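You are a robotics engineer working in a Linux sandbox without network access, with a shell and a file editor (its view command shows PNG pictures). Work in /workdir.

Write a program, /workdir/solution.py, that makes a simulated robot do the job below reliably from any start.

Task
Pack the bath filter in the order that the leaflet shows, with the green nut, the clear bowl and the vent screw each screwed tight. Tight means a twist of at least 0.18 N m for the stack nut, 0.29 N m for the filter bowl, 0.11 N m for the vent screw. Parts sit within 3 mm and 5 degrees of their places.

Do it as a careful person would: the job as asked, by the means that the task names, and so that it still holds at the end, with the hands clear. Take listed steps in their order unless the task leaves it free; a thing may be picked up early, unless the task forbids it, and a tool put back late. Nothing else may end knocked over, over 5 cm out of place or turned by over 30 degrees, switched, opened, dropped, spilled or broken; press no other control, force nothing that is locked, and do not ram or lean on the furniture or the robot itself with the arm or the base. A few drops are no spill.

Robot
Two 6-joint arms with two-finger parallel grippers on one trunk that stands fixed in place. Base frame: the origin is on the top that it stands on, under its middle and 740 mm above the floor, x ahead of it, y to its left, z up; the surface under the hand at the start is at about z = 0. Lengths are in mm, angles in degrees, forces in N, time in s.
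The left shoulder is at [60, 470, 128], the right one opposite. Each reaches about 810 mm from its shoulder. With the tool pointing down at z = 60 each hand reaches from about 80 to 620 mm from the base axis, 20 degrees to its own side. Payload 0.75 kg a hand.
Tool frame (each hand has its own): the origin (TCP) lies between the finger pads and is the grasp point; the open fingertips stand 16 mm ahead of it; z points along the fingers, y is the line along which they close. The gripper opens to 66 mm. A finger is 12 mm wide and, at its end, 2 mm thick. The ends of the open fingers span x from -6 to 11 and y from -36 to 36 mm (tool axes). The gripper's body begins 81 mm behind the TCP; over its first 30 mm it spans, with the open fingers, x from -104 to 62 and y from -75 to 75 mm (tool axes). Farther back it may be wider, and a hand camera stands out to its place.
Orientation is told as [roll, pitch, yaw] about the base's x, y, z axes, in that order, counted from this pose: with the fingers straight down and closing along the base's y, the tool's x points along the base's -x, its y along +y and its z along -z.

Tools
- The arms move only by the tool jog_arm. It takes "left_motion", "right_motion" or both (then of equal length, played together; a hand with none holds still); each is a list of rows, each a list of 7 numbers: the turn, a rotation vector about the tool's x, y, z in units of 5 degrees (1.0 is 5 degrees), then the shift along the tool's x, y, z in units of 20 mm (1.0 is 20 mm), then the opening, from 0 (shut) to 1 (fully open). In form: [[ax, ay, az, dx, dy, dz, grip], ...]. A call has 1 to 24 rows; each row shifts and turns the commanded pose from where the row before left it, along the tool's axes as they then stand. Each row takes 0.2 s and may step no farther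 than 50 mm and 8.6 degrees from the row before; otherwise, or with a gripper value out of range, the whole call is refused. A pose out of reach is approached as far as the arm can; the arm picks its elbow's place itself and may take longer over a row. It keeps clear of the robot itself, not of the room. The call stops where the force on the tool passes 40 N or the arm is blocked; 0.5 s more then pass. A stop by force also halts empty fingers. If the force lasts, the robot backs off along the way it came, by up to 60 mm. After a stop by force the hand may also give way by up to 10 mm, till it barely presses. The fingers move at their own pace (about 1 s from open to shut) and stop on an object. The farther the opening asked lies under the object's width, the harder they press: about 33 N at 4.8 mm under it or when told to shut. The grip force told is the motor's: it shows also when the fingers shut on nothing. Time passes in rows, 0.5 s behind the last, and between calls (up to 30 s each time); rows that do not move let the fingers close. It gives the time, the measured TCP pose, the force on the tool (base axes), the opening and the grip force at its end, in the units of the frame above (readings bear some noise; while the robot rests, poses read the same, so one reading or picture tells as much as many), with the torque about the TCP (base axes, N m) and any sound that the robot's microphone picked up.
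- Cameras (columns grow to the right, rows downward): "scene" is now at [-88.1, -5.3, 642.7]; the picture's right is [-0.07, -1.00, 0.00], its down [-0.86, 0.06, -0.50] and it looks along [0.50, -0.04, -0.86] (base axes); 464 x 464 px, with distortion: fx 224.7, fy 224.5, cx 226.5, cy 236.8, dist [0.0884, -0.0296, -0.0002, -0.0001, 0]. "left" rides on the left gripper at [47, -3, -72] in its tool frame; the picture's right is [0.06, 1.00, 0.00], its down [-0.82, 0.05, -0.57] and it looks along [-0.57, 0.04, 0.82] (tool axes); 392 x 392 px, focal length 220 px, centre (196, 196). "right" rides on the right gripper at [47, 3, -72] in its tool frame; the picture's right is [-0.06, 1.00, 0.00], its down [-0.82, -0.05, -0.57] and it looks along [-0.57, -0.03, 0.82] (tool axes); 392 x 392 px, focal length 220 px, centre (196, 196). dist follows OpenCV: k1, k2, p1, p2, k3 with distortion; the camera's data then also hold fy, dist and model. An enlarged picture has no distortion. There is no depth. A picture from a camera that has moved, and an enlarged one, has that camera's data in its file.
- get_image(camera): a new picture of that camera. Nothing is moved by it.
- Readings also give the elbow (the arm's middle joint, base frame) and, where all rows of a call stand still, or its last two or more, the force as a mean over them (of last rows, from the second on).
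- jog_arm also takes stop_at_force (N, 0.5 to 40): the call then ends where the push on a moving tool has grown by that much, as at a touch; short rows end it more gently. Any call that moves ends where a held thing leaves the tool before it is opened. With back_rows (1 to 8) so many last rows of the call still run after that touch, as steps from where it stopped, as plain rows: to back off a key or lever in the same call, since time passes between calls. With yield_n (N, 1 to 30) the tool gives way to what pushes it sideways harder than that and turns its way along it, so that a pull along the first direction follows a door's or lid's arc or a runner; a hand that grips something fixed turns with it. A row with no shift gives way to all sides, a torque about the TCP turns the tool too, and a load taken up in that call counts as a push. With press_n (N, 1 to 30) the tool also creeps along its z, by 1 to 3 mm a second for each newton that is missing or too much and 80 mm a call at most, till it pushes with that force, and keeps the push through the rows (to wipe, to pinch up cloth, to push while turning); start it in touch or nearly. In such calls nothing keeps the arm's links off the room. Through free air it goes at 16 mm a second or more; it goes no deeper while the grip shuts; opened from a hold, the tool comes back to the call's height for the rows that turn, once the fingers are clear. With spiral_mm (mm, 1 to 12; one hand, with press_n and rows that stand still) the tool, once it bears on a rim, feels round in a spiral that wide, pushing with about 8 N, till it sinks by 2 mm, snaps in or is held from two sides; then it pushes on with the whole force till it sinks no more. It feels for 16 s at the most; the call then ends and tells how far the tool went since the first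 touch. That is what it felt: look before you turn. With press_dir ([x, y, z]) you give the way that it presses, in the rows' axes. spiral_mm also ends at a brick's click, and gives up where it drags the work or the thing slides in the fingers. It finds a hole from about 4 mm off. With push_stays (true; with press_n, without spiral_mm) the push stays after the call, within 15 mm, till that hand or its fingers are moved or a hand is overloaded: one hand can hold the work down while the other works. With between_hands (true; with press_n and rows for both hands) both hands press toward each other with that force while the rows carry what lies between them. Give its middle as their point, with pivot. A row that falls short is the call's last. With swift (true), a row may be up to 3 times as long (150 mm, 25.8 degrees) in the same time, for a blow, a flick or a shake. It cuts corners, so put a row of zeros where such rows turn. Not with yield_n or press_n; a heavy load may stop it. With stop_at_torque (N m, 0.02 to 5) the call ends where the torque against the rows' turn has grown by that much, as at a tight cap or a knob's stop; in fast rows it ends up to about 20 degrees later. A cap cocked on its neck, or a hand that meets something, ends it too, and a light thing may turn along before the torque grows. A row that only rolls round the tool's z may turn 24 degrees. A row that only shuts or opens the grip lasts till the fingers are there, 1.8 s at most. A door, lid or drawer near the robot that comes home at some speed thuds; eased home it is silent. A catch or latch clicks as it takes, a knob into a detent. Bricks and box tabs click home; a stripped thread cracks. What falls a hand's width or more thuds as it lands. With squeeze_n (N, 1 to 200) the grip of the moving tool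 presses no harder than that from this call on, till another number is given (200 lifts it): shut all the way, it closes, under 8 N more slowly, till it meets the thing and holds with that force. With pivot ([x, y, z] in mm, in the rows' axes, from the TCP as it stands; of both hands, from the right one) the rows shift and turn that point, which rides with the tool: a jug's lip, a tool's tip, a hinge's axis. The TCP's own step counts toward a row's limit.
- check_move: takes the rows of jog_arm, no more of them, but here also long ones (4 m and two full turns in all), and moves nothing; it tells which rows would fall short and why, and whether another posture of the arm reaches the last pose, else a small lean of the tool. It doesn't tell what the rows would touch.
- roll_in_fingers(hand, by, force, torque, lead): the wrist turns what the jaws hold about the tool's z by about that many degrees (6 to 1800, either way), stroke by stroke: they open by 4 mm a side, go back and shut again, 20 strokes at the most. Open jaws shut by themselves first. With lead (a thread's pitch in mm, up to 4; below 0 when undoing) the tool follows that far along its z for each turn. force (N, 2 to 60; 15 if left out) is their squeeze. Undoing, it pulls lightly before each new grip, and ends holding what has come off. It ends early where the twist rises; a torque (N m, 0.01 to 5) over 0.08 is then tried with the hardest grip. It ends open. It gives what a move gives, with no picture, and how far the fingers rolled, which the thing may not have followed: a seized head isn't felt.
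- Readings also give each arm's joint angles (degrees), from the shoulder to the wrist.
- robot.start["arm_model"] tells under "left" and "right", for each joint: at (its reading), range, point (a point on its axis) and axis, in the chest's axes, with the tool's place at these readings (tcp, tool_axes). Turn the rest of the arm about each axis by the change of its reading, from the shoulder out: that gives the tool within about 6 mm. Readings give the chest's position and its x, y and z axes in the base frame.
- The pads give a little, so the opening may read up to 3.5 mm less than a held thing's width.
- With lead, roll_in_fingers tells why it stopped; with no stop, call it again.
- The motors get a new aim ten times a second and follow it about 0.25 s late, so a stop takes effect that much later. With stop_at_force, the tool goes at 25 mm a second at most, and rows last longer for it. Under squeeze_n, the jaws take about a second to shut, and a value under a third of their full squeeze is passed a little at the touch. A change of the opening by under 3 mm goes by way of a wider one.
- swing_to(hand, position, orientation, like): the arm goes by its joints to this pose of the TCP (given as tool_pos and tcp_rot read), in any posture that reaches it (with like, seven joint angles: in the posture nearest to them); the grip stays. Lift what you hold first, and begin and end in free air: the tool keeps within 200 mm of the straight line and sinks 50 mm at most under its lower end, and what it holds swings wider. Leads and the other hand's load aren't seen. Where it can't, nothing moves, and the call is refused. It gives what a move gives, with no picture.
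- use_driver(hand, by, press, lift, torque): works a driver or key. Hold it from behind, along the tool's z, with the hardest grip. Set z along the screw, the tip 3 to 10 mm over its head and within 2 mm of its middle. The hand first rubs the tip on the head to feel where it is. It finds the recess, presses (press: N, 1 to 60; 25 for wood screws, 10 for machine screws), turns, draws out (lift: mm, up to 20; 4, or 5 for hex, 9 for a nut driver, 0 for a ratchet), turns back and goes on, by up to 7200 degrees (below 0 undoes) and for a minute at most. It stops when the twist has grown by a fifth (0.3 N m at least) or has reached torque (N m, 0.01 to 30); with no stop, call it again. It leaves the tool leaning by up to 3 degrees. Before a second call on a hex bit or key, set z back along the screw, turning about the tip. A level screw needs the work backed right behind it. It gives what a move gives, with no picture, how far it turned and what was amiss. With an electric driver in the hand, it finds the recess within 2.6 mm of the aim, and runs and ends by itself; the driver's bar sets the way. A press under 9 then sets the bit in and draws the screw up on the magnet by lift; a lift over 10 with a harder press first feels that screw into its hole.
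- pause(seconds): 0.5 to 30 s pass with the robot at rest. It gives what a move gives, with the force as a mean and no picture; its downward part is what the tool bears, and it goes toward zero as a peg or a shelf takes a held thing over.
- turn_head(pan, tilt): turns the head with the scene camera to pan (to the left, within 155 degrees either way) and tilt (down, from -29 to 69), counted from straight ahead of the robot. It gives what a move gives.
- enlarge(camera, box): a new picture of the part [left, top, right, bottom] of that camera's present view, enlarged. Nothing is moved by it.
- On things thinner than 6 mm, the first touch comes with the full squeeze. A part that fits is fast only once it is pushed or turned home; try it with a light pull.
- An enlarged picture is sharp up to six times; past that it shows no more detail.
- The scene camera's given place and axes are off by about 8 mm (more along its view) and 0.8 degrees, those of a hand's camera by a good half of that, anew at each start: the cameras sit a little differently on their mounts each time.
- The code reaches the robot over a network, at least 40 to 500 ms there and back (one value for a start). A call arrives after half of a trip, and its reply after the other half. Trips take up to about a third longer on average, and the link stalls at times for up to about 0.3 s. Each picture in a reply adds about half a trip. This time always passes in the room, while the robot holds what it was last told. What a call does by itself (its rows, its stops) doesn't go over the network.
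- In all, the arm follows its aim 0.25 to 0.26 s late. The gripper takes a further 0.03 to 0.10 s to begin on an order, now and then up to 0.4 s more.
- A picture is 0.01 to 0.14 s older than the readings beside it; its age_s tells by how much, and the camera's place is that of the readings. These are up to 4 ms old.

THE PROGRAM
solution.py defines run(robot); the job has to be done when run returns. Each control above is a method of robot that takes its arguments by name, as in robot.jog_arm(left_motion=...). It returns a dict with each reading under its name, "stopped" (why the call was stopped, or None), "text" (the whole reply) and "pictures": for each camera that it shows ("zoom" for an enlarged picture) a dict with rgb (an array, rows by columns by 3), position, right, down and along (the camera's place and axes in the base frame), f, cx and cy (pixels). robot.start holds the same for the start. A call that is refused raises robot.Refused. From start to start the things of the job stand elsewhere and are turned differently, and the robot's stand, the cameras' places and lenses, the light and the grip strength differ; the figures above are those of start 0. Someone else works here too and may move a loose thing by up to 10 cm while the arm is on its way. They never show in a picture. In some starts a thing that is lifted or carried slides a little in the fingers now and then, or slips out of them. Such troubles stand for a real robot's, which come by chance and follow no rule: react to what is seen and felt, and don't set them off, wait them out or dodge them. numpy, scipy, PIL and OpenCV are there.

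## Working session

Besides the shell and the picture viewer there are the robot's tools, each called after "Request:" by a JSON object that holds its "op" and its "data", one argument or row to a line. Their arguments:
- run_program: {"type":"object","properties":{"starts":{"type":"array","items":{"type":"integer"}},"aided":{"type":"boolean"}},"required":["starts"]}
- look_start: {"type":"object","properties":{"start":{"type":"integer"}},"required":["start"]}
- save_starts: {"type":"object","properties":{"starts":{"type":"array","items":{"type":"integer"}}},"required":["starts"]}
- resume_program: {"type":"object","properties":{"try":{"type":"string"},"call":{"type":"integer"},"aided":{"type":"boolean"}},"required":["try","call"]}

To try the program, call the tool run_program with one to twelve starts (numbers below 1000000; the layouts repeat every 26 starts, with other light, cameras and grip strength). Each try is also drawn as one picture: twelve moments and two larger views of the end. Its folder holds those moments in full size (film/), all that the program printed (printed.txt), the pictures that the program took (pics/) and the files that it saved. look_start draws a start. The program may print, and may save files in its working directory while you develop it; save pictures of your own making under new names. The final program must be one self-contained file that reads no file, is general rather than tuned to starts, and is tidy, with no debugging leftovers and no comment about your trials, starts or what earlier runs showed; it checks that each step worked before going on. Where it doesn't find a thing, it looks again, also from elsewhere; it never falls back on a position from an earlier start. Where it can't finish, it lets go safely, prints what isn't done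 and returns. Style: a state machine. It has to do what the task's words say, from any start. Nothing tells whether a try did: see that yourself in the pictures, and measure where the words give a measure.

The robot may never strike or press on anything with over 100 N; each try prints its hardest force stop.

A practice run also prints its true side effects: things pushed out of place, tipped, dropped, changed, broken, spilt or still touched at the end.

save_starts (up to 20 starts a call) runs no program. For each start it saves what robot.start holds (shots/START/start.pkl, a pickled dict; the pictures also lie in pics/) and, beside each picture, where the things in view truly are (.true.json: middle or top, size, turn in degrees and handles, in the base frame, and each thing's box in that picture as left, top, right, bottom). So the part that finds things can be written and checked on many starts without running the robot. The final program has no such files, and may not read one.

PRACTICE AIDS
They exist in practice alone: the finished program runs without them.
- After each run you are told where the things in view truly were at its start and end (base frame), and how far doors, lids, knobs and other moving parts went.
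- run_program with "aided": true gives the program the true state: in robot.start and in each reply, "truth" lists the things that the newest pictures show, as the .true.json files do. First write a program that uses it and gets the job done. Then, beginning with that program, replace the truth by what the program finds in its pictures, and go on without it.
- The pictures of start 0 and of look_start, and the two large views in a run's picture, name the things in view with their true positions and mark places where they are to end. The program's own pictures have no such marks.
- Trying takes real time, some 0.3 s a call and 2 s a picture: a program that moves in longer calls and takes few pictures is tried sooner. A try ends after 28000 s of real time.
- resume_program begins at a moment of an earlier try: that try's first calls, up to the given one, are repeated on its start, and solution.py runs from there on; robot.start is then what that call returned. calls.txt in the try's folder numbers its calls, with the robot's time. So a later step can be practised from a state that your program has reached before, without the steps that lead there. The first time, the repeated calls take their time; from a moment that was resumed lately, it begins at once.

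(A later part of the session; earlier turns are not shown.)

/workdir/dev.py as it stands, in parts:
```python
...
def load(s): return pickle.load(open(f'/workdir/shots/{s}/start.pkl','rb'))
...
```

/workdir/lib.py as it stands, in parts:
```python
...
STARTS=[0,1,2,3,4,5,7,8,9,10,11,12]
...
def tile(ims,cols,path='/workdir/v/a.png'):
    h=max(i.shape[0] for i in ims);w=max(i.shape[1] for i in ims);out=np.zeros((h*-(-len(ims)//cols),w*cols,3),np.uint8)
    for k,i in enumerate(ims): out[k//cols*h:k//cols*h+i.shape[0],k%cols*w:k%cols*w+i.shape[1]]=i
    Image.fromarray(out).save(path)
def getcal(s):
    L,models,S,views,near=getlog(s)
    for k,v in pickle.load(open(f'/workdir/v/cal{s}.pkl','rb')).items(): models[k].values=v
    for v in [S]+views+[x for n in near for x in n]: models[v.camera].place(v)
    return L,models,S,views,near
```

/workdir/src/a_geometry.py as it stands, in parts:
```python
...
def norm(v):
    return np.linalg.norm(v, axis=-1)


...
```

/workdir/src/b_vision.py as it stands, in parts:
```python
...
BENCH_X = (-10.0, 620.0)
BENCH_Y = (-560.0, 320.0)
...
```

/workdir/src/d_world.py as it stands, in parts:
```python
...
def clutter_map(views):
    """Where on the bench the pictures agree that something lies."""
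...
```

```bash
cd /workdir && cat src/c_calib.py src/d_world.py && cat x1.py lib.py build.sh
```

```text
# ---------------------------------------------------------------------------- calibration


class ArmModel:
    """How an arm's true pose differs from the read one, and where its camera truly sits."""

    # Joint offsets, give of the three pitch joints per N m, shift and turn of the camera, shift of the foot.
    SPREAD = np.r_[0.8, 0.5, 0.6, 3.0, 3.0, 3.0, 0.04, 0.1, 0.25, 6.0, 6.0, 6.0, 0.3, 0.3, 0.3, 9.0, 2.5, 2.5]

    def __init__(self, hand):
        self.hand = hand
        side = 1 if hand == "right" else -1
        along, right = unit(np.array([-0.5741, -0.0343 * side, 0.8181])), np.array([-0.0597 * side, 0.9982, 0])
        down = unit(np.cross(along, right))
        self.mount = np.array([47.5, 2.87 * side, -71.5]), np.stack([np.cross(down, along), down, along], 1)
        self.values = np.zeros(len(self.SPREAD))

    def joint_error(self, q, values=None):
        values = self.values if values is None else values
        error = values[:6].copy()
        error[[1, 2, 4]] += values[6:9] * gravity_load(self.hand, q)[[1, 2, 4]]
        return error

    def true_pose(self, q, values=None):
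        values = self.values if values is None else values
        p, axes = forward(self.hand, q + self.joint_error(q, values))
        return p + values[15:], axes

    def joints_for(self, p, axes):
        """The read joint angles at which the tool truly has this pose."""
        q = inverse(self.hand, p - self.values[15:], axes)
        return q - self.joint_error(q - self.values[:6])

    def camera(self, p, axes, values=None):
        values = self.values if values is None else values
        return p + axes @ (self.mount[0] + values[9:12]), axes @ turn(values[12:15]) @ self.mount[1]

    def place(self, view, values=None):
        view.tool = self.true_pose(view.joints, values)
        view.eye, view.axes = self.camera(*view.tool, values)


class SceneModel:
    """How the scene camera's true place differs from the told one."""

    SPREAD = np.r_[8.0, 8.0, 10.0, 0.8, 0.8, 0.8]

    def __init__(self):
        self.values = np.zeros(6)

    def place(self, view, values=None):
        values = self.values if values is None else values
        view.eye, view.axes = view.told[0] + view.told[1] @ values[:3], view.told[1] @ turn(values[3:])


@dataclass(eq=False)
class Sighting:
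    """A part's middle in the frame of the camera that saw it."""
    view: View
    kind: str
    local: np.ndarray
    quality: float

    def spot(self):
        return on_level(self.view.eye, self.view.eye + self.view.axes @ self.local, SHAPES[self.kind].middle)


@dataclass(eq=False)
class Part:
    kind: str
    centre: np.ndarray
    sightings: list = field(default_factory=list)

    @property
    def shape(self):
        return SHAPES.get(self.kind, BOWL)

    def block(self):
        return Block(at_height(self.centre, 0), self.centre[2] + self.shape.half, self.shape.radius)


def sight(view, **where):
    return [Sighting(view, fit.kind, view.local(fit.centre), fit.visible * fit.support)
            for fit in find_parts(view, **where)]


def adjust(models, parts):
    """Fits the cameras' errors and the parts' places to all sightings together."""
    parts = [part for part in parts if len({s.view for s in part.sightings}) > 1]
    pairs = [(i, s) for i, part in enumerate(parts) for s in part.sightings]
    views = list({s.view: None for _, s in pairs})
    which_part = np.array([i for i, _ in pairs])
    which_view = np.array([views.index(s.view) for _, s in pairs])
    seen = np.array([s.local for _, s in pairs])
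    ray = unit(seen)
    across = unit(np.cross(ray, [0, 1, 0]))
    sigma = np.array([(0.12 + 0.3 / s.view.focal[0] * s.local[2]) / s.quality ** 2
                      * (3 if s.kind == "seal ring" else 1) for _, s in pairs])
    whiten = np.stack([across, np.cross(ray, across), ray * (sigma / (0.08 * norm(seen)))[:, None]], 1)
    whiten /= sigma[:, None, None]
    ends = np.cumsum([0] + [len(m.values) for m in models.values()])
    spans = {name: slice(a, b) for name, a, b in zip(models, ends, ends[1:])}
    spread = np.concatenate([m.SPREAD for m in models.values()])
    heights = np.array([[SHAPES[part.kind].middle] for part in parts])
    placed = {}

    def residual(x):
        for name, model in models.items():
            if not np.array_equal(placed.get(name), x[spans[name]]):
                placed[name] = x[spans[name]].copy()
                for view in views:
                    if view.camera == name:
                        model.place(view, placed[name])
        centres = np.hstack([x[ends[-1]:].reshape(-1, 2), heights])[which_part]
        eyes, axes = np.array([v.eye for v in views])[which_view], np.array([v.axes for v in views])[which_view]
        error = np.einsum("nij,nj->ni", whiten, np.einsum("ni,nij->nj", centres - eyes, axes) - seen)
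        size = np.maximum(norm(error), 1e-6)
        tempered = error * (np.sqrt(4 * np.log1p(size ** 2 / 4)) / size)[:, None]
        return np.r_[tempered.ravel(), x[:ends[-1]] / spread]

    start = np.concatenate([m.values for m in models.values()] + [part.centre[:2] for part in parts])
    result = least_squares(residual, start, method="trf", max_nfev=25, diff_step=None)
    for name, model in models.items():
        model.values = result.x[spans[name]]
    for part, xy, z in zip(parts, result.x[ends[-1]:].reshape(-1, 2), heights):
        part.centre = np.r_[xy, z]
    return norm(residual(result.x)[:3 * len(pairs)].reshape(-1, 3))


def common_shift(sightings, parts):
    """The shift that lays most of one picture's sightings on known parts."""
    gaps = np.array([(part.centre - s.spot())[:2] for s in sightings for part in parts if part.kind == s.kind]
                    or np.zeros((0, 2)))
    gaps = gaps[norm(gaps) < 70]
    if not len(gaps):
        return np.zeros(3)
    close = norm(gaps[:, None] - gaps[None]) < 14
    return np.r_[gaps[close[np.argmax(close.sum(1) - norm(gaps) / 100)]].mean(0), 0]


def gather(sightings, parts, gate, shift=0.0, add=True):
    """Adds each sighting to the nearest part of its kind, or makes a new part of it."""
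    for s in sightings:
        spot = s.spot() + shift
        near = min((p for p in parts if p.kind == s.kind), key=lambda p: norm(p.centre - spot), default=None)
        if near and norm(near.centre - spot) < gate:
            near.sightings.append(s)
        elif add:
            parts.append(Part(s.kind, spot, [s]))


def calibrate(models, views):
    """Calibrates all cameras from pictures of the loose parts; gives these and the typical misfit."""
    parts = []
    for view in views:
        models[view.camera].place(view)
        if view.camera == "scene":
            gather(sight(view), parts, 15)
    for view in views:
        if view.camera != "scene":
            sightings = sight(view)
            gather(sightings, parts, 22, common_shift(sightings, parts), add=False)
    adjust(models, parts)
    sightings = []
    for view in views:
        models[view.camera].place(view)
        sightings += sight(view)
    sightings.sort(key=lambda s: -s.quality)
    for gate in (15, 8):
        parts = []
        gather(sightings, parts, gate)
        misfit = adjust(models, parts)
        for view in views:
            models[view.camera].place(view)
    return best_parts(parts), np.median(misfit)


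def best_parts(parts):
    """Of each kind, as many of the best seen as the job has."""
    ranked = sorted(parts, key=lambda part: -sum(s.quality ** 4 for s in part.sightings))
    return [part for kind, shape in SHAPES.items() for part in [p for p in ranked if p.kind == kind][:shape.count]]


# ---------------------------------------------------------------------------- what is in the way

LEAFLET_SLANT = 0.54


def box_points(xs, ys, zs, spacing=11.0):
    """Points on the faces of a box."""
    axes = [np.linspace(a, b, int((b - a) / spacing) + 2) for a, b in (xs, ys, zs)]
    grid = np.stack(np.meshgrid(*axes), -1).reshape(-1, 3)
    return grid[((grid == grid.min(0)) | (grid == grid.max(0))).any(1)]


# In the tool frame: the finger rail, the camera, the bracket opposite it, and the wrist.
HAND_BODY = np.vstack([box_points((-24, 29), (-75, 75), (-111, -81)),
                       [47, 0, -72] + box_points((-21, 21), (-21, 21), (-23, 0)) @ about_y(-35).T,
                       box_points((-120, -60), (-35, 35), (-135, -89), 18),
                       box_points((-35, 35), (-35, 35), (-225, -111), 28)])
FINGER_BODY = np.array([[x, y, z] for z in (16.5, 12, 6, 0, -10, -20, -32, -44, -56, -68)
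                        for x in np.linspace(np.interp(z, (-60, -20, 16.5), (-28, -9, -6)),
                                             np.interp(z, (-60, -20, 16.5), (33, 15, 8.5)), 3)
                        for y in (0, np.interp(z, (-60, -20, 16.5), (26, 21, 2)))])


def hand_points(p, axes, opening):
    finger = FINGER_BODY + [0, opening / 2, 0]
    return p + np.vstack([finger, finger * [1, -1, 1], HAND_BODY]) @ axes.T


@dataclass(eq=False)
class Block:
    """An upright obstacle: a box with rounded corners, which may lean back along its x."""
    centre: np.ndarray
    top: float
    radius: float = 0.0
    half: tuple = (0.0, 0.0)
    axes: np.ndarray = field(default_factory=lambda: np.eye(3))
    slant: float = 0.0

    def distance(self, points):
        local = (points - self.centre) @ self.axes
        x = np.maximum(np.abs(local[:, 0] - self.slant * points[:, 2]) - self.half[0], 0)
        aside = np.hypot(x, np.maximum(np.abs(local[:, 1]) - self.half[1], 0)) - self.radius
        above = points[:, 2] - self.top
        return np.where((aside > 0) & (above > 0), np.hypot(aside, above), np.maximum(aside, above))


def paper(colour):
    """Where a picture has the warm white of card and paper."""
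    r, g, b = np.moveaxis(colour, -1, 0)
    return (g > 1.2) | ((g > 1.05) & (r - b > 0.045))


def leaflet_blocks(view):
    """The leaflets that stand in a row at the back of the bench, leaning away."""
    xs, ys, zs = np.arange(400, 660, 3.0), np.arange(-600, 600, 6.0), np.arange(10, 150, 4.0)
    floor = np.stack(np.meshgrid(xs, ys, [0.0], indexing="ij"), -1)[:, :, 0]
    white = paper(view.sample(view.colour, view.project(floor))).mean(1)
    front = xs[ndimage.gaussian_filter1d(white, 2.0, order=1).argmax()] - 3
    sheet = np.stack(np.broadcast_arrays(front + LEAFLET_SLANT * zs[:, None], ys, zs[:, None]), -1)
    columns = ndimage.binary_closing(paper(view.sample(view.colour, view.project(sheet))).mean(0) > 0.15, np.ones(7))
    runs = [ys[run] for run in ndimage.find_objects(ndimage.label(columns)[0])]
    return [Block(np.array([front + 100, run.mean(), 0]), 285, 2, (98, np.ptp(run) / 2 + 6), slant=LEAFLET_SLANT - 0.03)
            for run in runs if len(run) > 12]


def clutter_map(views):
    """Where on the bench the pictures agree that something lies."""
    votes = seen = None
    for view in views:
        plan = Plan(view, 6.0)
        if votes is None:
            votes, seen = np.zeros((2,) + plan.points.shape[:2])
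        colour = plan.lay(view.colour)
        r, g, b = np.moveaxis(colour, 2, 0)
        votes[plan.cut] += plan.valid * (paper(colour) | (g < 0.5) | (np.abs(r - b) > 0.17 * g))
        seen[plan.cut] += plan.valid
    return plan.points, ndimage.binary_opening(votes >= 0.55 * seen, np.ones((2, 2)))


class World:
    """The head, the loose parts and everything else that a hand has to keep clear of."""

    CLUTTER_TOP = 15.0

    def __init__(self, head, leaflets):
        self.head, self.leaflets = head, leaflets
        self.parts = []
        self.filter = [Block(head.centre, ROD_TOP + 1, ROD_RADIUS)]
        self.clutter = None

    def map_clutter(self, views):
        """Notes what lies on the bench besides the head and the parts."""
        points, taken = clutter_map(views)
        for block in self.fixed()[:4] + [part.block() for part in self.parts if part.kind != "seal ring"]:
            taken &= block.distance(at_height(points.reshape(-1, 3), 0)).reshape(taken.shape) > 7
        self.clutter = (ndimage.distance_transform_edt(~taken) - 0.5) * Plan.CELL

    def fixed(self):
        centre, axes = self.head.centre, self.head.axes
        return [Block(centre, BOX_TOP + 2, 1, (44, 44), axes), Block(centre, 9, 1, (12, 68), axes),
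                *(Block(centre + axes @ [55, y, 0], 23, 7, (9, 0), axes) for y in (-23, 23)),
                Block(centre, BOSS_TOP + 1, BOSS_RADIUS), *self.filter, *self.leaflets,
                Block(np.zeros(3), 60, 46), Block(np.zeros(3), 650, 26),
                *(Block(at_height(shoulder, 0), top, radius) for shoulder in SHOULDER.values()
                  for top, radius in ((12, 104), (80, 74), (170, 58)))]

    def clearance(self, points, but=None, clutter=True, far=40.0):
        """The least distance of the points from any obstacle, up to `far`."""
        low, high = points.min(0), points.max(0)
        middle, size = (low + high)[None] / 2, norm(high - low) / 2
        blocks = self.fixed() + [part.block() for part in self.parts if part is not but]
        least = min([far] + [block.distance(points).min() for block in blocks
                             if block.top + far > low[2] and block.distance(middle)[0] < 1.2 * size + far])
        if clutter and self.clutter is not None and low[2] < self.CLUTTER_TOP + far:
            cells = (points[:, :2] - [BENCH_X[0], BENCH_Y[0]]) / Plan.CELL
            aside = ndimage.map_coordinates(self.clutter, cells.T, order=1, mode="nearest")
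            least = min(least, np.maximum(aside, points[:, 2] - self.CLUTTER_TOP).min())
        return least

    def arm_clearance(self, arm, q, opening, load=None, **options):
        """The clearance of an arm at these read joint angles; `load` are points of a held part in the tool frame."""
        p, axes = arm.model.true_pose(q)
        elbow, wrist = chain(arm.hand, q)[:2]
        points = hand_points(p, axes, opening)
        body_height = points[2 * len(FINGER_BODY):, 2].min()
        if load is not None:
            points = np.vstack([points, p + load @ axes.T])
        forearm = np.linspace(elbow, wrist, 12)
        return min(self.clearance(points, **options), body_height, self.clearance(forearm, far=75.0) - 35)

import pickle
def run(robot):
    arms={h:Arm(robot,h) for h in HANDS};log={'start':robot.start,'views':[],'near':[]}
    T={x['name']:np.array(x['centre']) for x in robot.start['truth']}
    head=at_height(T['seal ring']+[-115,-150,0],0) if 'seal ring' in T else None
    for h,a in arms.items():
        p=np.array([280,SHOULDER[h][1],320.]);a.sweep([a.model.joints_for(p,leaning(0,0))])
    robot.turn_head(pan=-15,tilt=56)
    r=robot.get_image(camera='scene');P=r['pictures']['scene'];S=View(P,'scene');log['scene']=P;log['truth']=r['truth']
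    T={x['name']:np.array(x['centre']) for x in r['truth']};head=at_height(T['seal ring']+[-115,-150,0],0);log['head']=head
    def zoom(v,X,rad):
        X=np.array(X,float);half=min(int(rad*v.pixels_per_mm(X)),v.size//2);u=np.clip(v.project(X),half,v.size-half).astype(int)
        return robot.enlarge(camera=v.camera,box=[int(u[0]-half),int(u[1]-half),int(u[0]+half),int(u[1]+half)])['pictures']['zoom']
    for X in ([430,130,0],[430,-110,0],[430,-350,0],[150,130,0],[150,-110,0],[150,-350,0]):
        log['views'].append(('scene',zoom(S,X,190)))
    log['leaflet']=zoom(S,head+[260,-10,120],200)
    for h,a in arms.items():
        sg=1 if h=='right' else -1
        plan=[(-30,-260,225,10,-250,-150),(10,-140,215,-5,-100,0),(-60,-170,215,20,0,0),(-170,-170,235,-12,0,-230),(-220,-90,215,8,100,0),(-130,-60,215,0,0,0),(-160,20,215,25,0,0),(0,-30,225,22,-200,0)]
        for x,y,z,lean,tx,ty in plan:
            p=head+[x,sg*y,z];hd=outward(h,p);spin=(hd-bearing([tx-x,sg*(ty-y)])+180)%360-180
            R=leaning(hd,lean,np.clip(spin,-150,150))
            for k in range(40):
                q=a.model.joints_for(p,R)
                if in_range(q): break
                p=p-10*about_z(hd)[:,0]
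            else: print('skip',h,p,q);continue
            a.sweep([q])
            log['views'].append((h,robot.get_image(camera=h)['pictures'][h]))
        hd=outward(h,head);R=leaning(hd,24)
        if in_range(a.model.joints_for(head+[0,0,205],R)):
          for d in ([-25,45,205],[-25,-45,205],[0,0,200]):
            a.sweep([a.model.joints_for(head+about_z(hd)@d,R)])
            P=robot.get_image(camera=h)['pictures'][h];log['near'].append((h,P,zoom(View(P,h),head+[0,0,130],45)))
          a.sweep([a.model.joints_for(head+about_z(hd)@[-60,0,240],R)])
        p=np.array([280,SHOULDER[h][1],320.]);a.sweep([a.model.joints_for(p,leaning(0,0))])
    log['bias']={h:a.camera_bias for h,a in arms.items()}
    pickle.dump(log,open('log.pkl','wb'))
import sys,time,pickle,glob,os
os.environ['OMP_NUM_THREADS']='1';os.environ['OPENBLAS_NUM_THREADS']='1'
exec(compile(''.join(open(f).read() for f in sorted(glob.glob('/workdir/src/[a-z]_*.py'))),'/workdir/solution.py','exec'))
from PIL import Image
np.set_printoptions(suppress=True,linewidth=180,precision=2)
STARTS=[0,1,2,3,4,5,7,8,9,10,11,12]
class FakeRobot:
    def __init__(s,start): s.start=start
def getlog(s):
    L=pickle.load(open(glob.glob(f'/workdir/runs/01[3-5]_start{s}')[0]+'/log.pkl','rb'))
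    arms={h:Arm(FakeRobot(L['start']),h) for h in HANDS}
    models={'scene':SceneModel(),**{h:a.model for h,a in arms.items()}};last={}
    def mk(c,P,own=True):
        v=View(P,c,arms.get(c));models[c].place(v)
        if own:
            col=v.bench_colour();v.balance(col if col is not None else last[c].bench);last[c]=v
        else: v.balance(last[c].bench_colour_in(v))
        return v
    S=mk('scene',L['scene'])
    views=[mk(c,P,c!='scene') for c,P in L['views']];near=[(mk(c,P),mk(c,Z,False)) for c,P,Z in L['near']]
    return L,models,S,views,near
def draw(v,lines,K=3,c=None,half=None,gain=1.2):
    im=cv2.resize(np.clip(v.rgb*gain,0,255).astype(np.uint8),None,fx=K,fy=K,interpolation=cv2.INTER_CUBIC)
    for L in lines:
        for u in np.clip(v.project(np.array(L,float)),-99,999)*K-.5: cv2.circle(im,tuple(np.int32(u*16)),12,(255,0,0),-1,cv2.LINE_AA,4)
    if c is not None:
        half=np.array(half)*np.ones(2,int);u=np.clip(v.project(np.array(c,float))*K,half,v.size*K-half).astype(int);im=im[u[1]-half[1]:u[1]+half[1],u[0]-half[0]:u[0]+half[0]]
    return im
def tile(ims,cols,path='/workdir/v/a.png'):
    h=max(i.shape[0] for i in ims);w=max(i.shape[1] for i in ims);out=np.zeros((h*-(-len(ims)//cols),w*cols,3),np.uint8)
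    for k,i in enumerate(ims): out[k//cols*h:k//cols*h+i.shape[0],k%cols*w:k%cols*w+i.shape[1]]=i
    Image.fromarray(out).save(path)
def getcal(s):
    L,models,S,views,near=getlog(s)
    for k,v in pickle.load(open(f'/workdir/v/cal{s}.pkl','rb')).items(): models[k].values=v
    for v in [S]+views+[x for n in near for x in n]: models[v.camera].place(v)
    return L,models,S,views,near
#!/bin/sh
# usage: build.sh [extra files]  -> solution.py
cd /workdir; cat src/[a-z]_*.py "$@" > solution.py; python3 -m py_compile solution.py
```

View /workdir/start0/pics/000_scene.png

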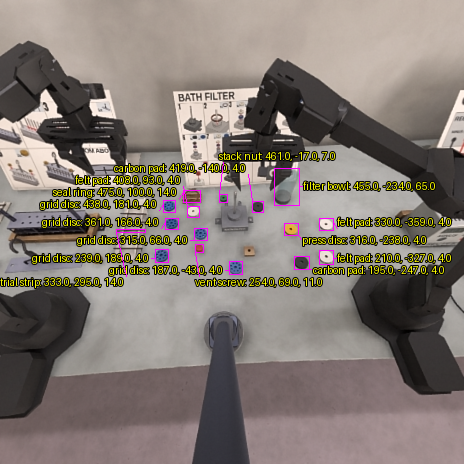

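```bash
cd /workdir && ls runs runs/013_start0 runs/013_start0/* | head -80 && cat dev.py && cat t7.py && nproc && cat shots/0/pics/000_scene.true.json | head -c 3000
```

```text
runs/013_start0/calls.txt
runs/013_start0/film.png
runs/013_start0/log.pkl
runs/013_start0/printed.txt
runs/013_start0/solution.py

runs:
002_start1
004_start6
005_start6
006_start24
006_start6
006_start9
007_start6
008_start6
008_start9
009_start9
010_start9
011_start9
012_start1
013_start0
013_start1
013_start10
013_start11
013_start12
013_start2
013_start3
013_start4
013_start5
013_start7
013_start8
013_start9

runs/013_start0:
calls.txt
film
film.png
log.pkl
pics
printed.txt
solution.py

runs/013_start0/film:
00_0s.png
01_6s.png
02_15s.png
03_22s.png
04_39s.png
05_47s.png
06_60s.png
07_66s.png
08_82s.png
09_88s.png
10_100s.png
11_104s.png

runs/013_start0/pics:
000_left.json
000_left.png
000_right.json
000_right.png
000_scene.json
000_scene.png
007_scene.json
007_scene.png
008_zoom.json
008_zoom.png
009_zoom.json
009_zoom.png
010_zoom.json
010_zoom.png
011_zoom.json
011_zoom.png
012_zoom.json
012_zoom.png
013_zoom.json
013_zoom.png
014_zoom.json
014_zoom.png
017_right.json
import pickle, json, numpy as np, cv2, glob
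from PIL import Image
def load(s): return pickle.load(open(f'/workdir/shots/{s}/start.pkl','rb'))
def truth(s,c='scene'): return json.load(open(f'/workdir/shots/{s}/pics/000_{c}.true.json'))['things']
def pic(path):
    p=json.load(open(path[:-4]+'.json'))
    for k in ('position','right','down','along','dist'):
        if k in p: p[k]=np.array(p[k],float)
    p['rgb']=np.array(Image.open(path).convert('RGB'))
    return p
def proj(p,X):
    X=np.asarray(X,float)
    R=np.array([p['right'],p['down'],p['along']])
    c=(X-p['position'])@R.T
    x=c[...,0]/c[...,2];y=c[...,1]/c[...,2]
    if 'dist' in p:
        k1,k2,p1,p2,k3=p['dist'];r2=x*x+y*y
        g=1+k1*r2+k2*r2*r2+k3*r2**3
        x,y=x*g+2*p1*x*y+p2*(r2+2*x*x),y*g+p1*(r2+2*y*y)+2*p2*x*y
    return np.stack([p['f']*x+p['cx'],p.get('fy',p['f'])*y+p['cy']],-1)
def ray(p,u,v):
    x=(u-p['cx'])/p['f'];y=(v-p['cy'])/p.get('fy',p['f'])
    if 'dist' in p:
        x,y=cv2.undistortPoints(np.array([[[x,y]]],float),np.eye(3),np.array(p['dist']))[0,0]
    d=x*p['right']+y*p['down']+p['along']
    return d/np.linalg.norm(d)
def onplane(p,u,v,z):
    d=ray(p,u,v); return p['position']+d*(z-p['position'][2])/d[2]
def top(p,x0,x1,y0,y1,z=0,s=1.0):
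    xs=np.arange(x1,x0,-s);ys=np.arange(y1,y0,-s)
    X,Y=np.meshgrid(xs,ys,indexing='ij')
    uv=proj(p,np.stack([X,Y,np.full_like(X,z)],-1)).astype(np.float32)
    return cv2.remap(p['rgb'],uv[...,0],uv[...,1],cv2.INTER_CUBIC)
exec(open('lib.py').read())
import dev
for s in map(int,sys.argv[1:]):
    st=dev.load(s);arms={h:Arm(FakeRobot(st),h) for h in HANDS}
    T={}
    for c in ('scene','left','right'):
        for x in dev.truth(s,c):
            if x['name'] in LEAFLET_ORDER: T[tuple(x['centre'])]=x['name']
    ring=[k for k,v in T.items() if v=='seal ring']
    if not ring: print(s,'no ring');continue
    c=at_height(np.array(ring[0])+[-110,-150,0],0)
    W=World(Fit('head',c,np.eye(3),1,1),[Block(c+[275,0,0],285,2,(98,220),slant=.5),Block(c+[275,570,0],285,2,(98,200),slant=.5)])
    W.parts=[Part(v,at_height(k,SHAPES.get(v,BOWL).middle)) for k,v in T.items()];out=[];t=time.time()
    for p in W.parts:
        if p.kind not in STACK: continue
        r=[]
        for h,a in arms.items():
            hold=fingertip_hold(a,p,24,0,6);ins=in_range(hold.joints(c+[0,0,ROD_TOP+26],outward(h,c)))
            sc,hd=best_heading(W,hold,p.centre,(0,20,45),9,but=p);r.append((sc if ins else -99,sc,h,hd))
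        b=max(r,key=lambda x:x[0])
        if b[0]<4:
            alt=[(round(best_heading(W,fingertip_hold(a,p,l,sp,5),p.centre,(0,20,45),9,but=p)[0],1),h[0],l,sp) for h,a in arms.items() for l,sp in ((24,0),(0,0),(20,180),(15,90),(15,-90))]
            out.append((p.kind[:4],p.centre[:2].tolist(),round(float(b[0]),1),[(float(x[0]),)+x[1:] for x in sorted(alt)[-2:]]))
    print(s,c[:2],len(W.parts),round(time.time()-t,1),out,flush=True)
2
{"time_s": 0.0, "things": [{"name": "seal ring", "centre": [475.0, 100.0, 14.0], "size": [58.0, 58.0, 4.0], "yaw": -90.0, "tilt": 0, "foot_top_z": [12.0, 16.0], "box": [183, 190, 200, 202]}, {"name": "grid disc", "centre": [361.0, 166.0, 4.0], "size": [42.0, 42.0, 8.0], "yaw": -105.0, "tilt": 0, "foot_top_z": [0.0, 8.0], "box": [165, 218, 178, 229]}, {"name": "felt pad", "centre": [330.0, -359.0, 4.0], "size": [42.0, 42.0, 8.0], "yaw": 174.0, "tilt": 0, "foot_top_z": [0.0, 8.0], "box": [319, 218, 333, 230]}, {"name": "grid disc", "centre": [315.0, 66.0, 4.0], "size": [42.0, 42.0, 8.0], "yaw": -96.0, "tilt": 0, "foot_top_z": [0.0, 8.0], "box": [194, 228, 207, 240]}, {"name": "carbon pad", "centre": [195.0, -247.0, 4.0], "size": [42.0, 42.0, 8.0], "yaw": 160.0, "tilt": 0, "foot_top_z": [0.0, 8.0], "box": [294, 256, 309, 269]}, {"name": "grid disc", "centre": [187.0, -43.0, 4.0], "size": [42.0, 42.0, 8.0], "yaw": -109.0, "tilt": 0, "foot_top_z": [0.0, 8.0], "box": [229, 261, 242, 274]}, {"name": "felt pad", "centre": [408.0, 93.0, 4.0], "size": [42.0, 42.0, 8.0], "yaw": -14.0, "tilt": 0, "foot_top_z": [0.0, 8.0], "box": [187, 206, 199, 217]}, {"name": "grid disc", "centre": [438.0, 181.0, 4.0], "size": [42.0, 42.0, 8.0], "yaw": -64.0, "tilt": 0, "foot_top_z": [0.0, 8.0], "box": [163, 200, 175, 212]}, {"name": "carbon pad", "centre": [419.0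, -140.0, 4.0], "size": [42.0, 42.0, 8.0], "yaw": -101.0, "tilt": 0, "foot_top_z": [0.0, 8.0], "box": [252, 201, 263, 212]}, {"name": "grid disc", "centre": [239.0, 189.0, 4.0], "size": [42.0, 42.0, 8.0], "yaw": 37.0, "tilt": 0, "foot_top_z": [0.0, 8.0], "box": [155, 249, 168, 262]}, {"name": "felt pad", "centre": [210.0, -327.0, 4.0], "size": [42.0, 42.0, 8.0], "yaw": 160.0, "tilt": 0, "foot_top_z": [0.0, 8.0], "box": [319, 250, 333, 264]}, {"name": "press disc", "centre": [316.0, -238.0, 4.0], "size": [42.0, 42.0, 8.0], "yaw": -115.0, "tilt": 0, "foot_top_z": [0.0, 8.0], "box": [284, 223, 298, 235]}, {"name": "stack nut", "centre": [461.0, -17.0, 7.0], "size": [28.0, 28.0, 14.0], "yaw": -99.0, "tilt": 0, "foot_top_z": [0.0, 14.0], "box": [219, 194, 227, 202]}, {"name": "filter bowl", "centre": [455.0, -234.0, 65.0], "size": [56.0, 56.0, 130.0], "yaw": -99.0, "tilt": 0, "foot_top_z": [0.0, 130.0], "box": [274, 168, 299, 205]}, {"name": "vent screw", "centre": [254.0, 69.0, 11.0], "size": [24.0, 24.0, 21.0], "yaw": -8.0, "tilt": 0, "foot_top_z": [0.0, 21.0], "box": [195, 244, 203, 252]}, {"name": "trial strip", "centre": [333.0, 295.0, 14.0], "size": [90.0, 5.0, 2.0], "yaw": -89.0, "tilt": 0, "foot_top_z": [13.0, 15.0], "box": [116, 229, 145, 232]}]}
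```

```bash
cd /workdir && cat > t8.py <<'E'
exec(open('lib.py').read())
L,models,S,views,near=getcal(0)
print(len(near),[ (v.camera,v.size) for n in near for v in n], S.size, L['leaflet']['rgb'].shape)
ims=[cv2.resize(L['leaflet']['rgb'],(784,784),interpolation=cv2.INTER_CUBIC)]
a=[np.clip(x.rgb,0,255).astype(np.uint8) for x in (near[0][0],near[0][1],near[2][0],near[2][1])]
a=[cv2.resize(x,(392,392)) for x in a]
ims.append(np.vstack([np.hstack(a[:2]),np.hstack(a[2:])]))
tile(ims,2)
E
python3 t8.py; cat runs/013_start0/calls.txt | head -30 | cut -c1-200
```

```text
6 [('right', 392), ('right', 392), ('right', 392), ('right', 392), ('right', 392), ('right', 392), ('left', 392), ('left', 392), ('left', 392), ('left', 392), ('left', 392), ('left', 392)] 464 (464, 464, 3)
1 0.8 s swing_to
2 4.9 s jog_arm
3 5.7 s swing_to
4 8.6 s jog_arm
5 9.8 s turn_head
6 9.9 s get_image
7 10.0 s enlarge
8 10.0 s enlarge
9 10.1 s enlarge
10 10.2 s enlarge
11 10.3 s enlarge
12 10.4 s enlarge
13 10.4 s enlarge
14 15.2 s jog_arm
15 15.3 s get_image
16 18.4 s jog_arm
17 18.5 s get_image
18 22.1 s jog_arm
19 22.1 s get_image
20 26.5 s jog_arm
21 26.6 s get_image
22 28.8 s jog_arm
23 28.8 s get_image
24 31.2 s jog_arm
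25 31.2 s get_image
26 33.6 s jog_arm
27 33.7 s get_image
28 39.1 s jog_arm
29 41.5 s jog_arm
30 41.5 s get_image
```

View /workdir/v/a.png

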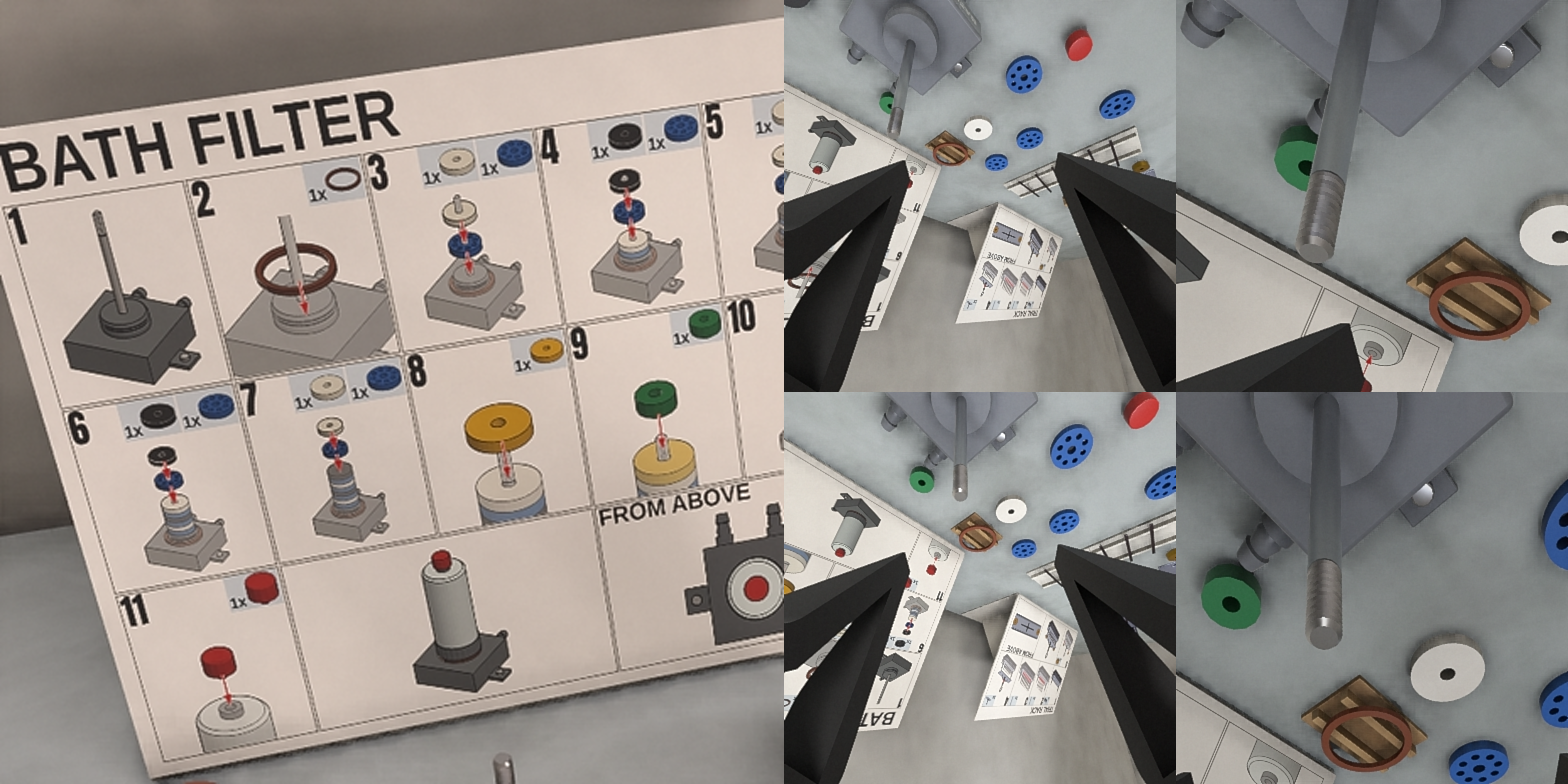

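```bash
cd /workdir && cat > t9.py <<'E'
exec(open('lib.py').read())
ims=[]
for s in STARTS:
    L,models,S,views,near=getcal(s)
    ring=[np.array(x['centre']) for x in L['truth'] if x['name']=='seal ring'][0]
    pts,taken=clutter_map(views)
    i,j=((ring[:2]-[BENCH_X[0],BENCH_Y[0]])/2.5).astype(int)
    t=taken[i-24:i+25,j-24:j+25];d=norm(pts[i-24:i+25,j-24:j+25,:2]-ring[:2])
    im=np.dstack([t*255,t*(d>32)*255,t*0]).astype(np.uint8)
    ims.append(cv2.resize(im[::-1,::-1],None,fx=5,fy=5,interpolation=cv2.INTER_NEAREST))
tile(ims,6)
E
python3 t9.py; python3 - <<'E'
import pickle
s=pickle.load(open('/workdir/shots/0/start.pkl','rb'))
for j in s['arm_model']['right']['joints'] if isinstance(s['arm_model']['right'],dict) and 'joints' in s['arm_model']['right'] else [s['arm_model']['right']]: print(j)
E
```

```text
{'at': [60.55, 17.95, 0.0, 56.0, 0.02, 106.96, 60.33], 'range': [[-175.0, 175.0], [-104.0, 70.0], [0.0, 0.0], [2.0, 178.0], [-175.0, 175.0], [-105.0, 126.0], [-175.0, 175.0]], 'point': [[60.0, -470.0, -48.0], [60.0, -470.0, 0.0], [60.0, -470.0, 0.0], [133.3, -340.2, 267.1], [227.8, -172.8, 322.4], [275.1, -89.1, 350.0], [274.2, -90.5, 245.3]], 'axis': [[0.0, 0.0, 1.0], [-0.8708, 0.4916, 0.0], [0.0, 0.0, 0.0], [-0.8708, 0.4916, 0.0], [0.4725, 0.8368, 0.2765], [-0.8709, 0.4915, 0.0004], [-0.0081, -0.0135, -0.9999]], 'slides': [False, False, False, False, False, False, False], 'tcp': [273.5, -91.8, 150.3], 'tool_axes': [[-1.0, -0.0032, 0.0074], [-0.0033, 0.9999, -0.0135], [-0.0073, -0.0135, -0.9999]]}
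```

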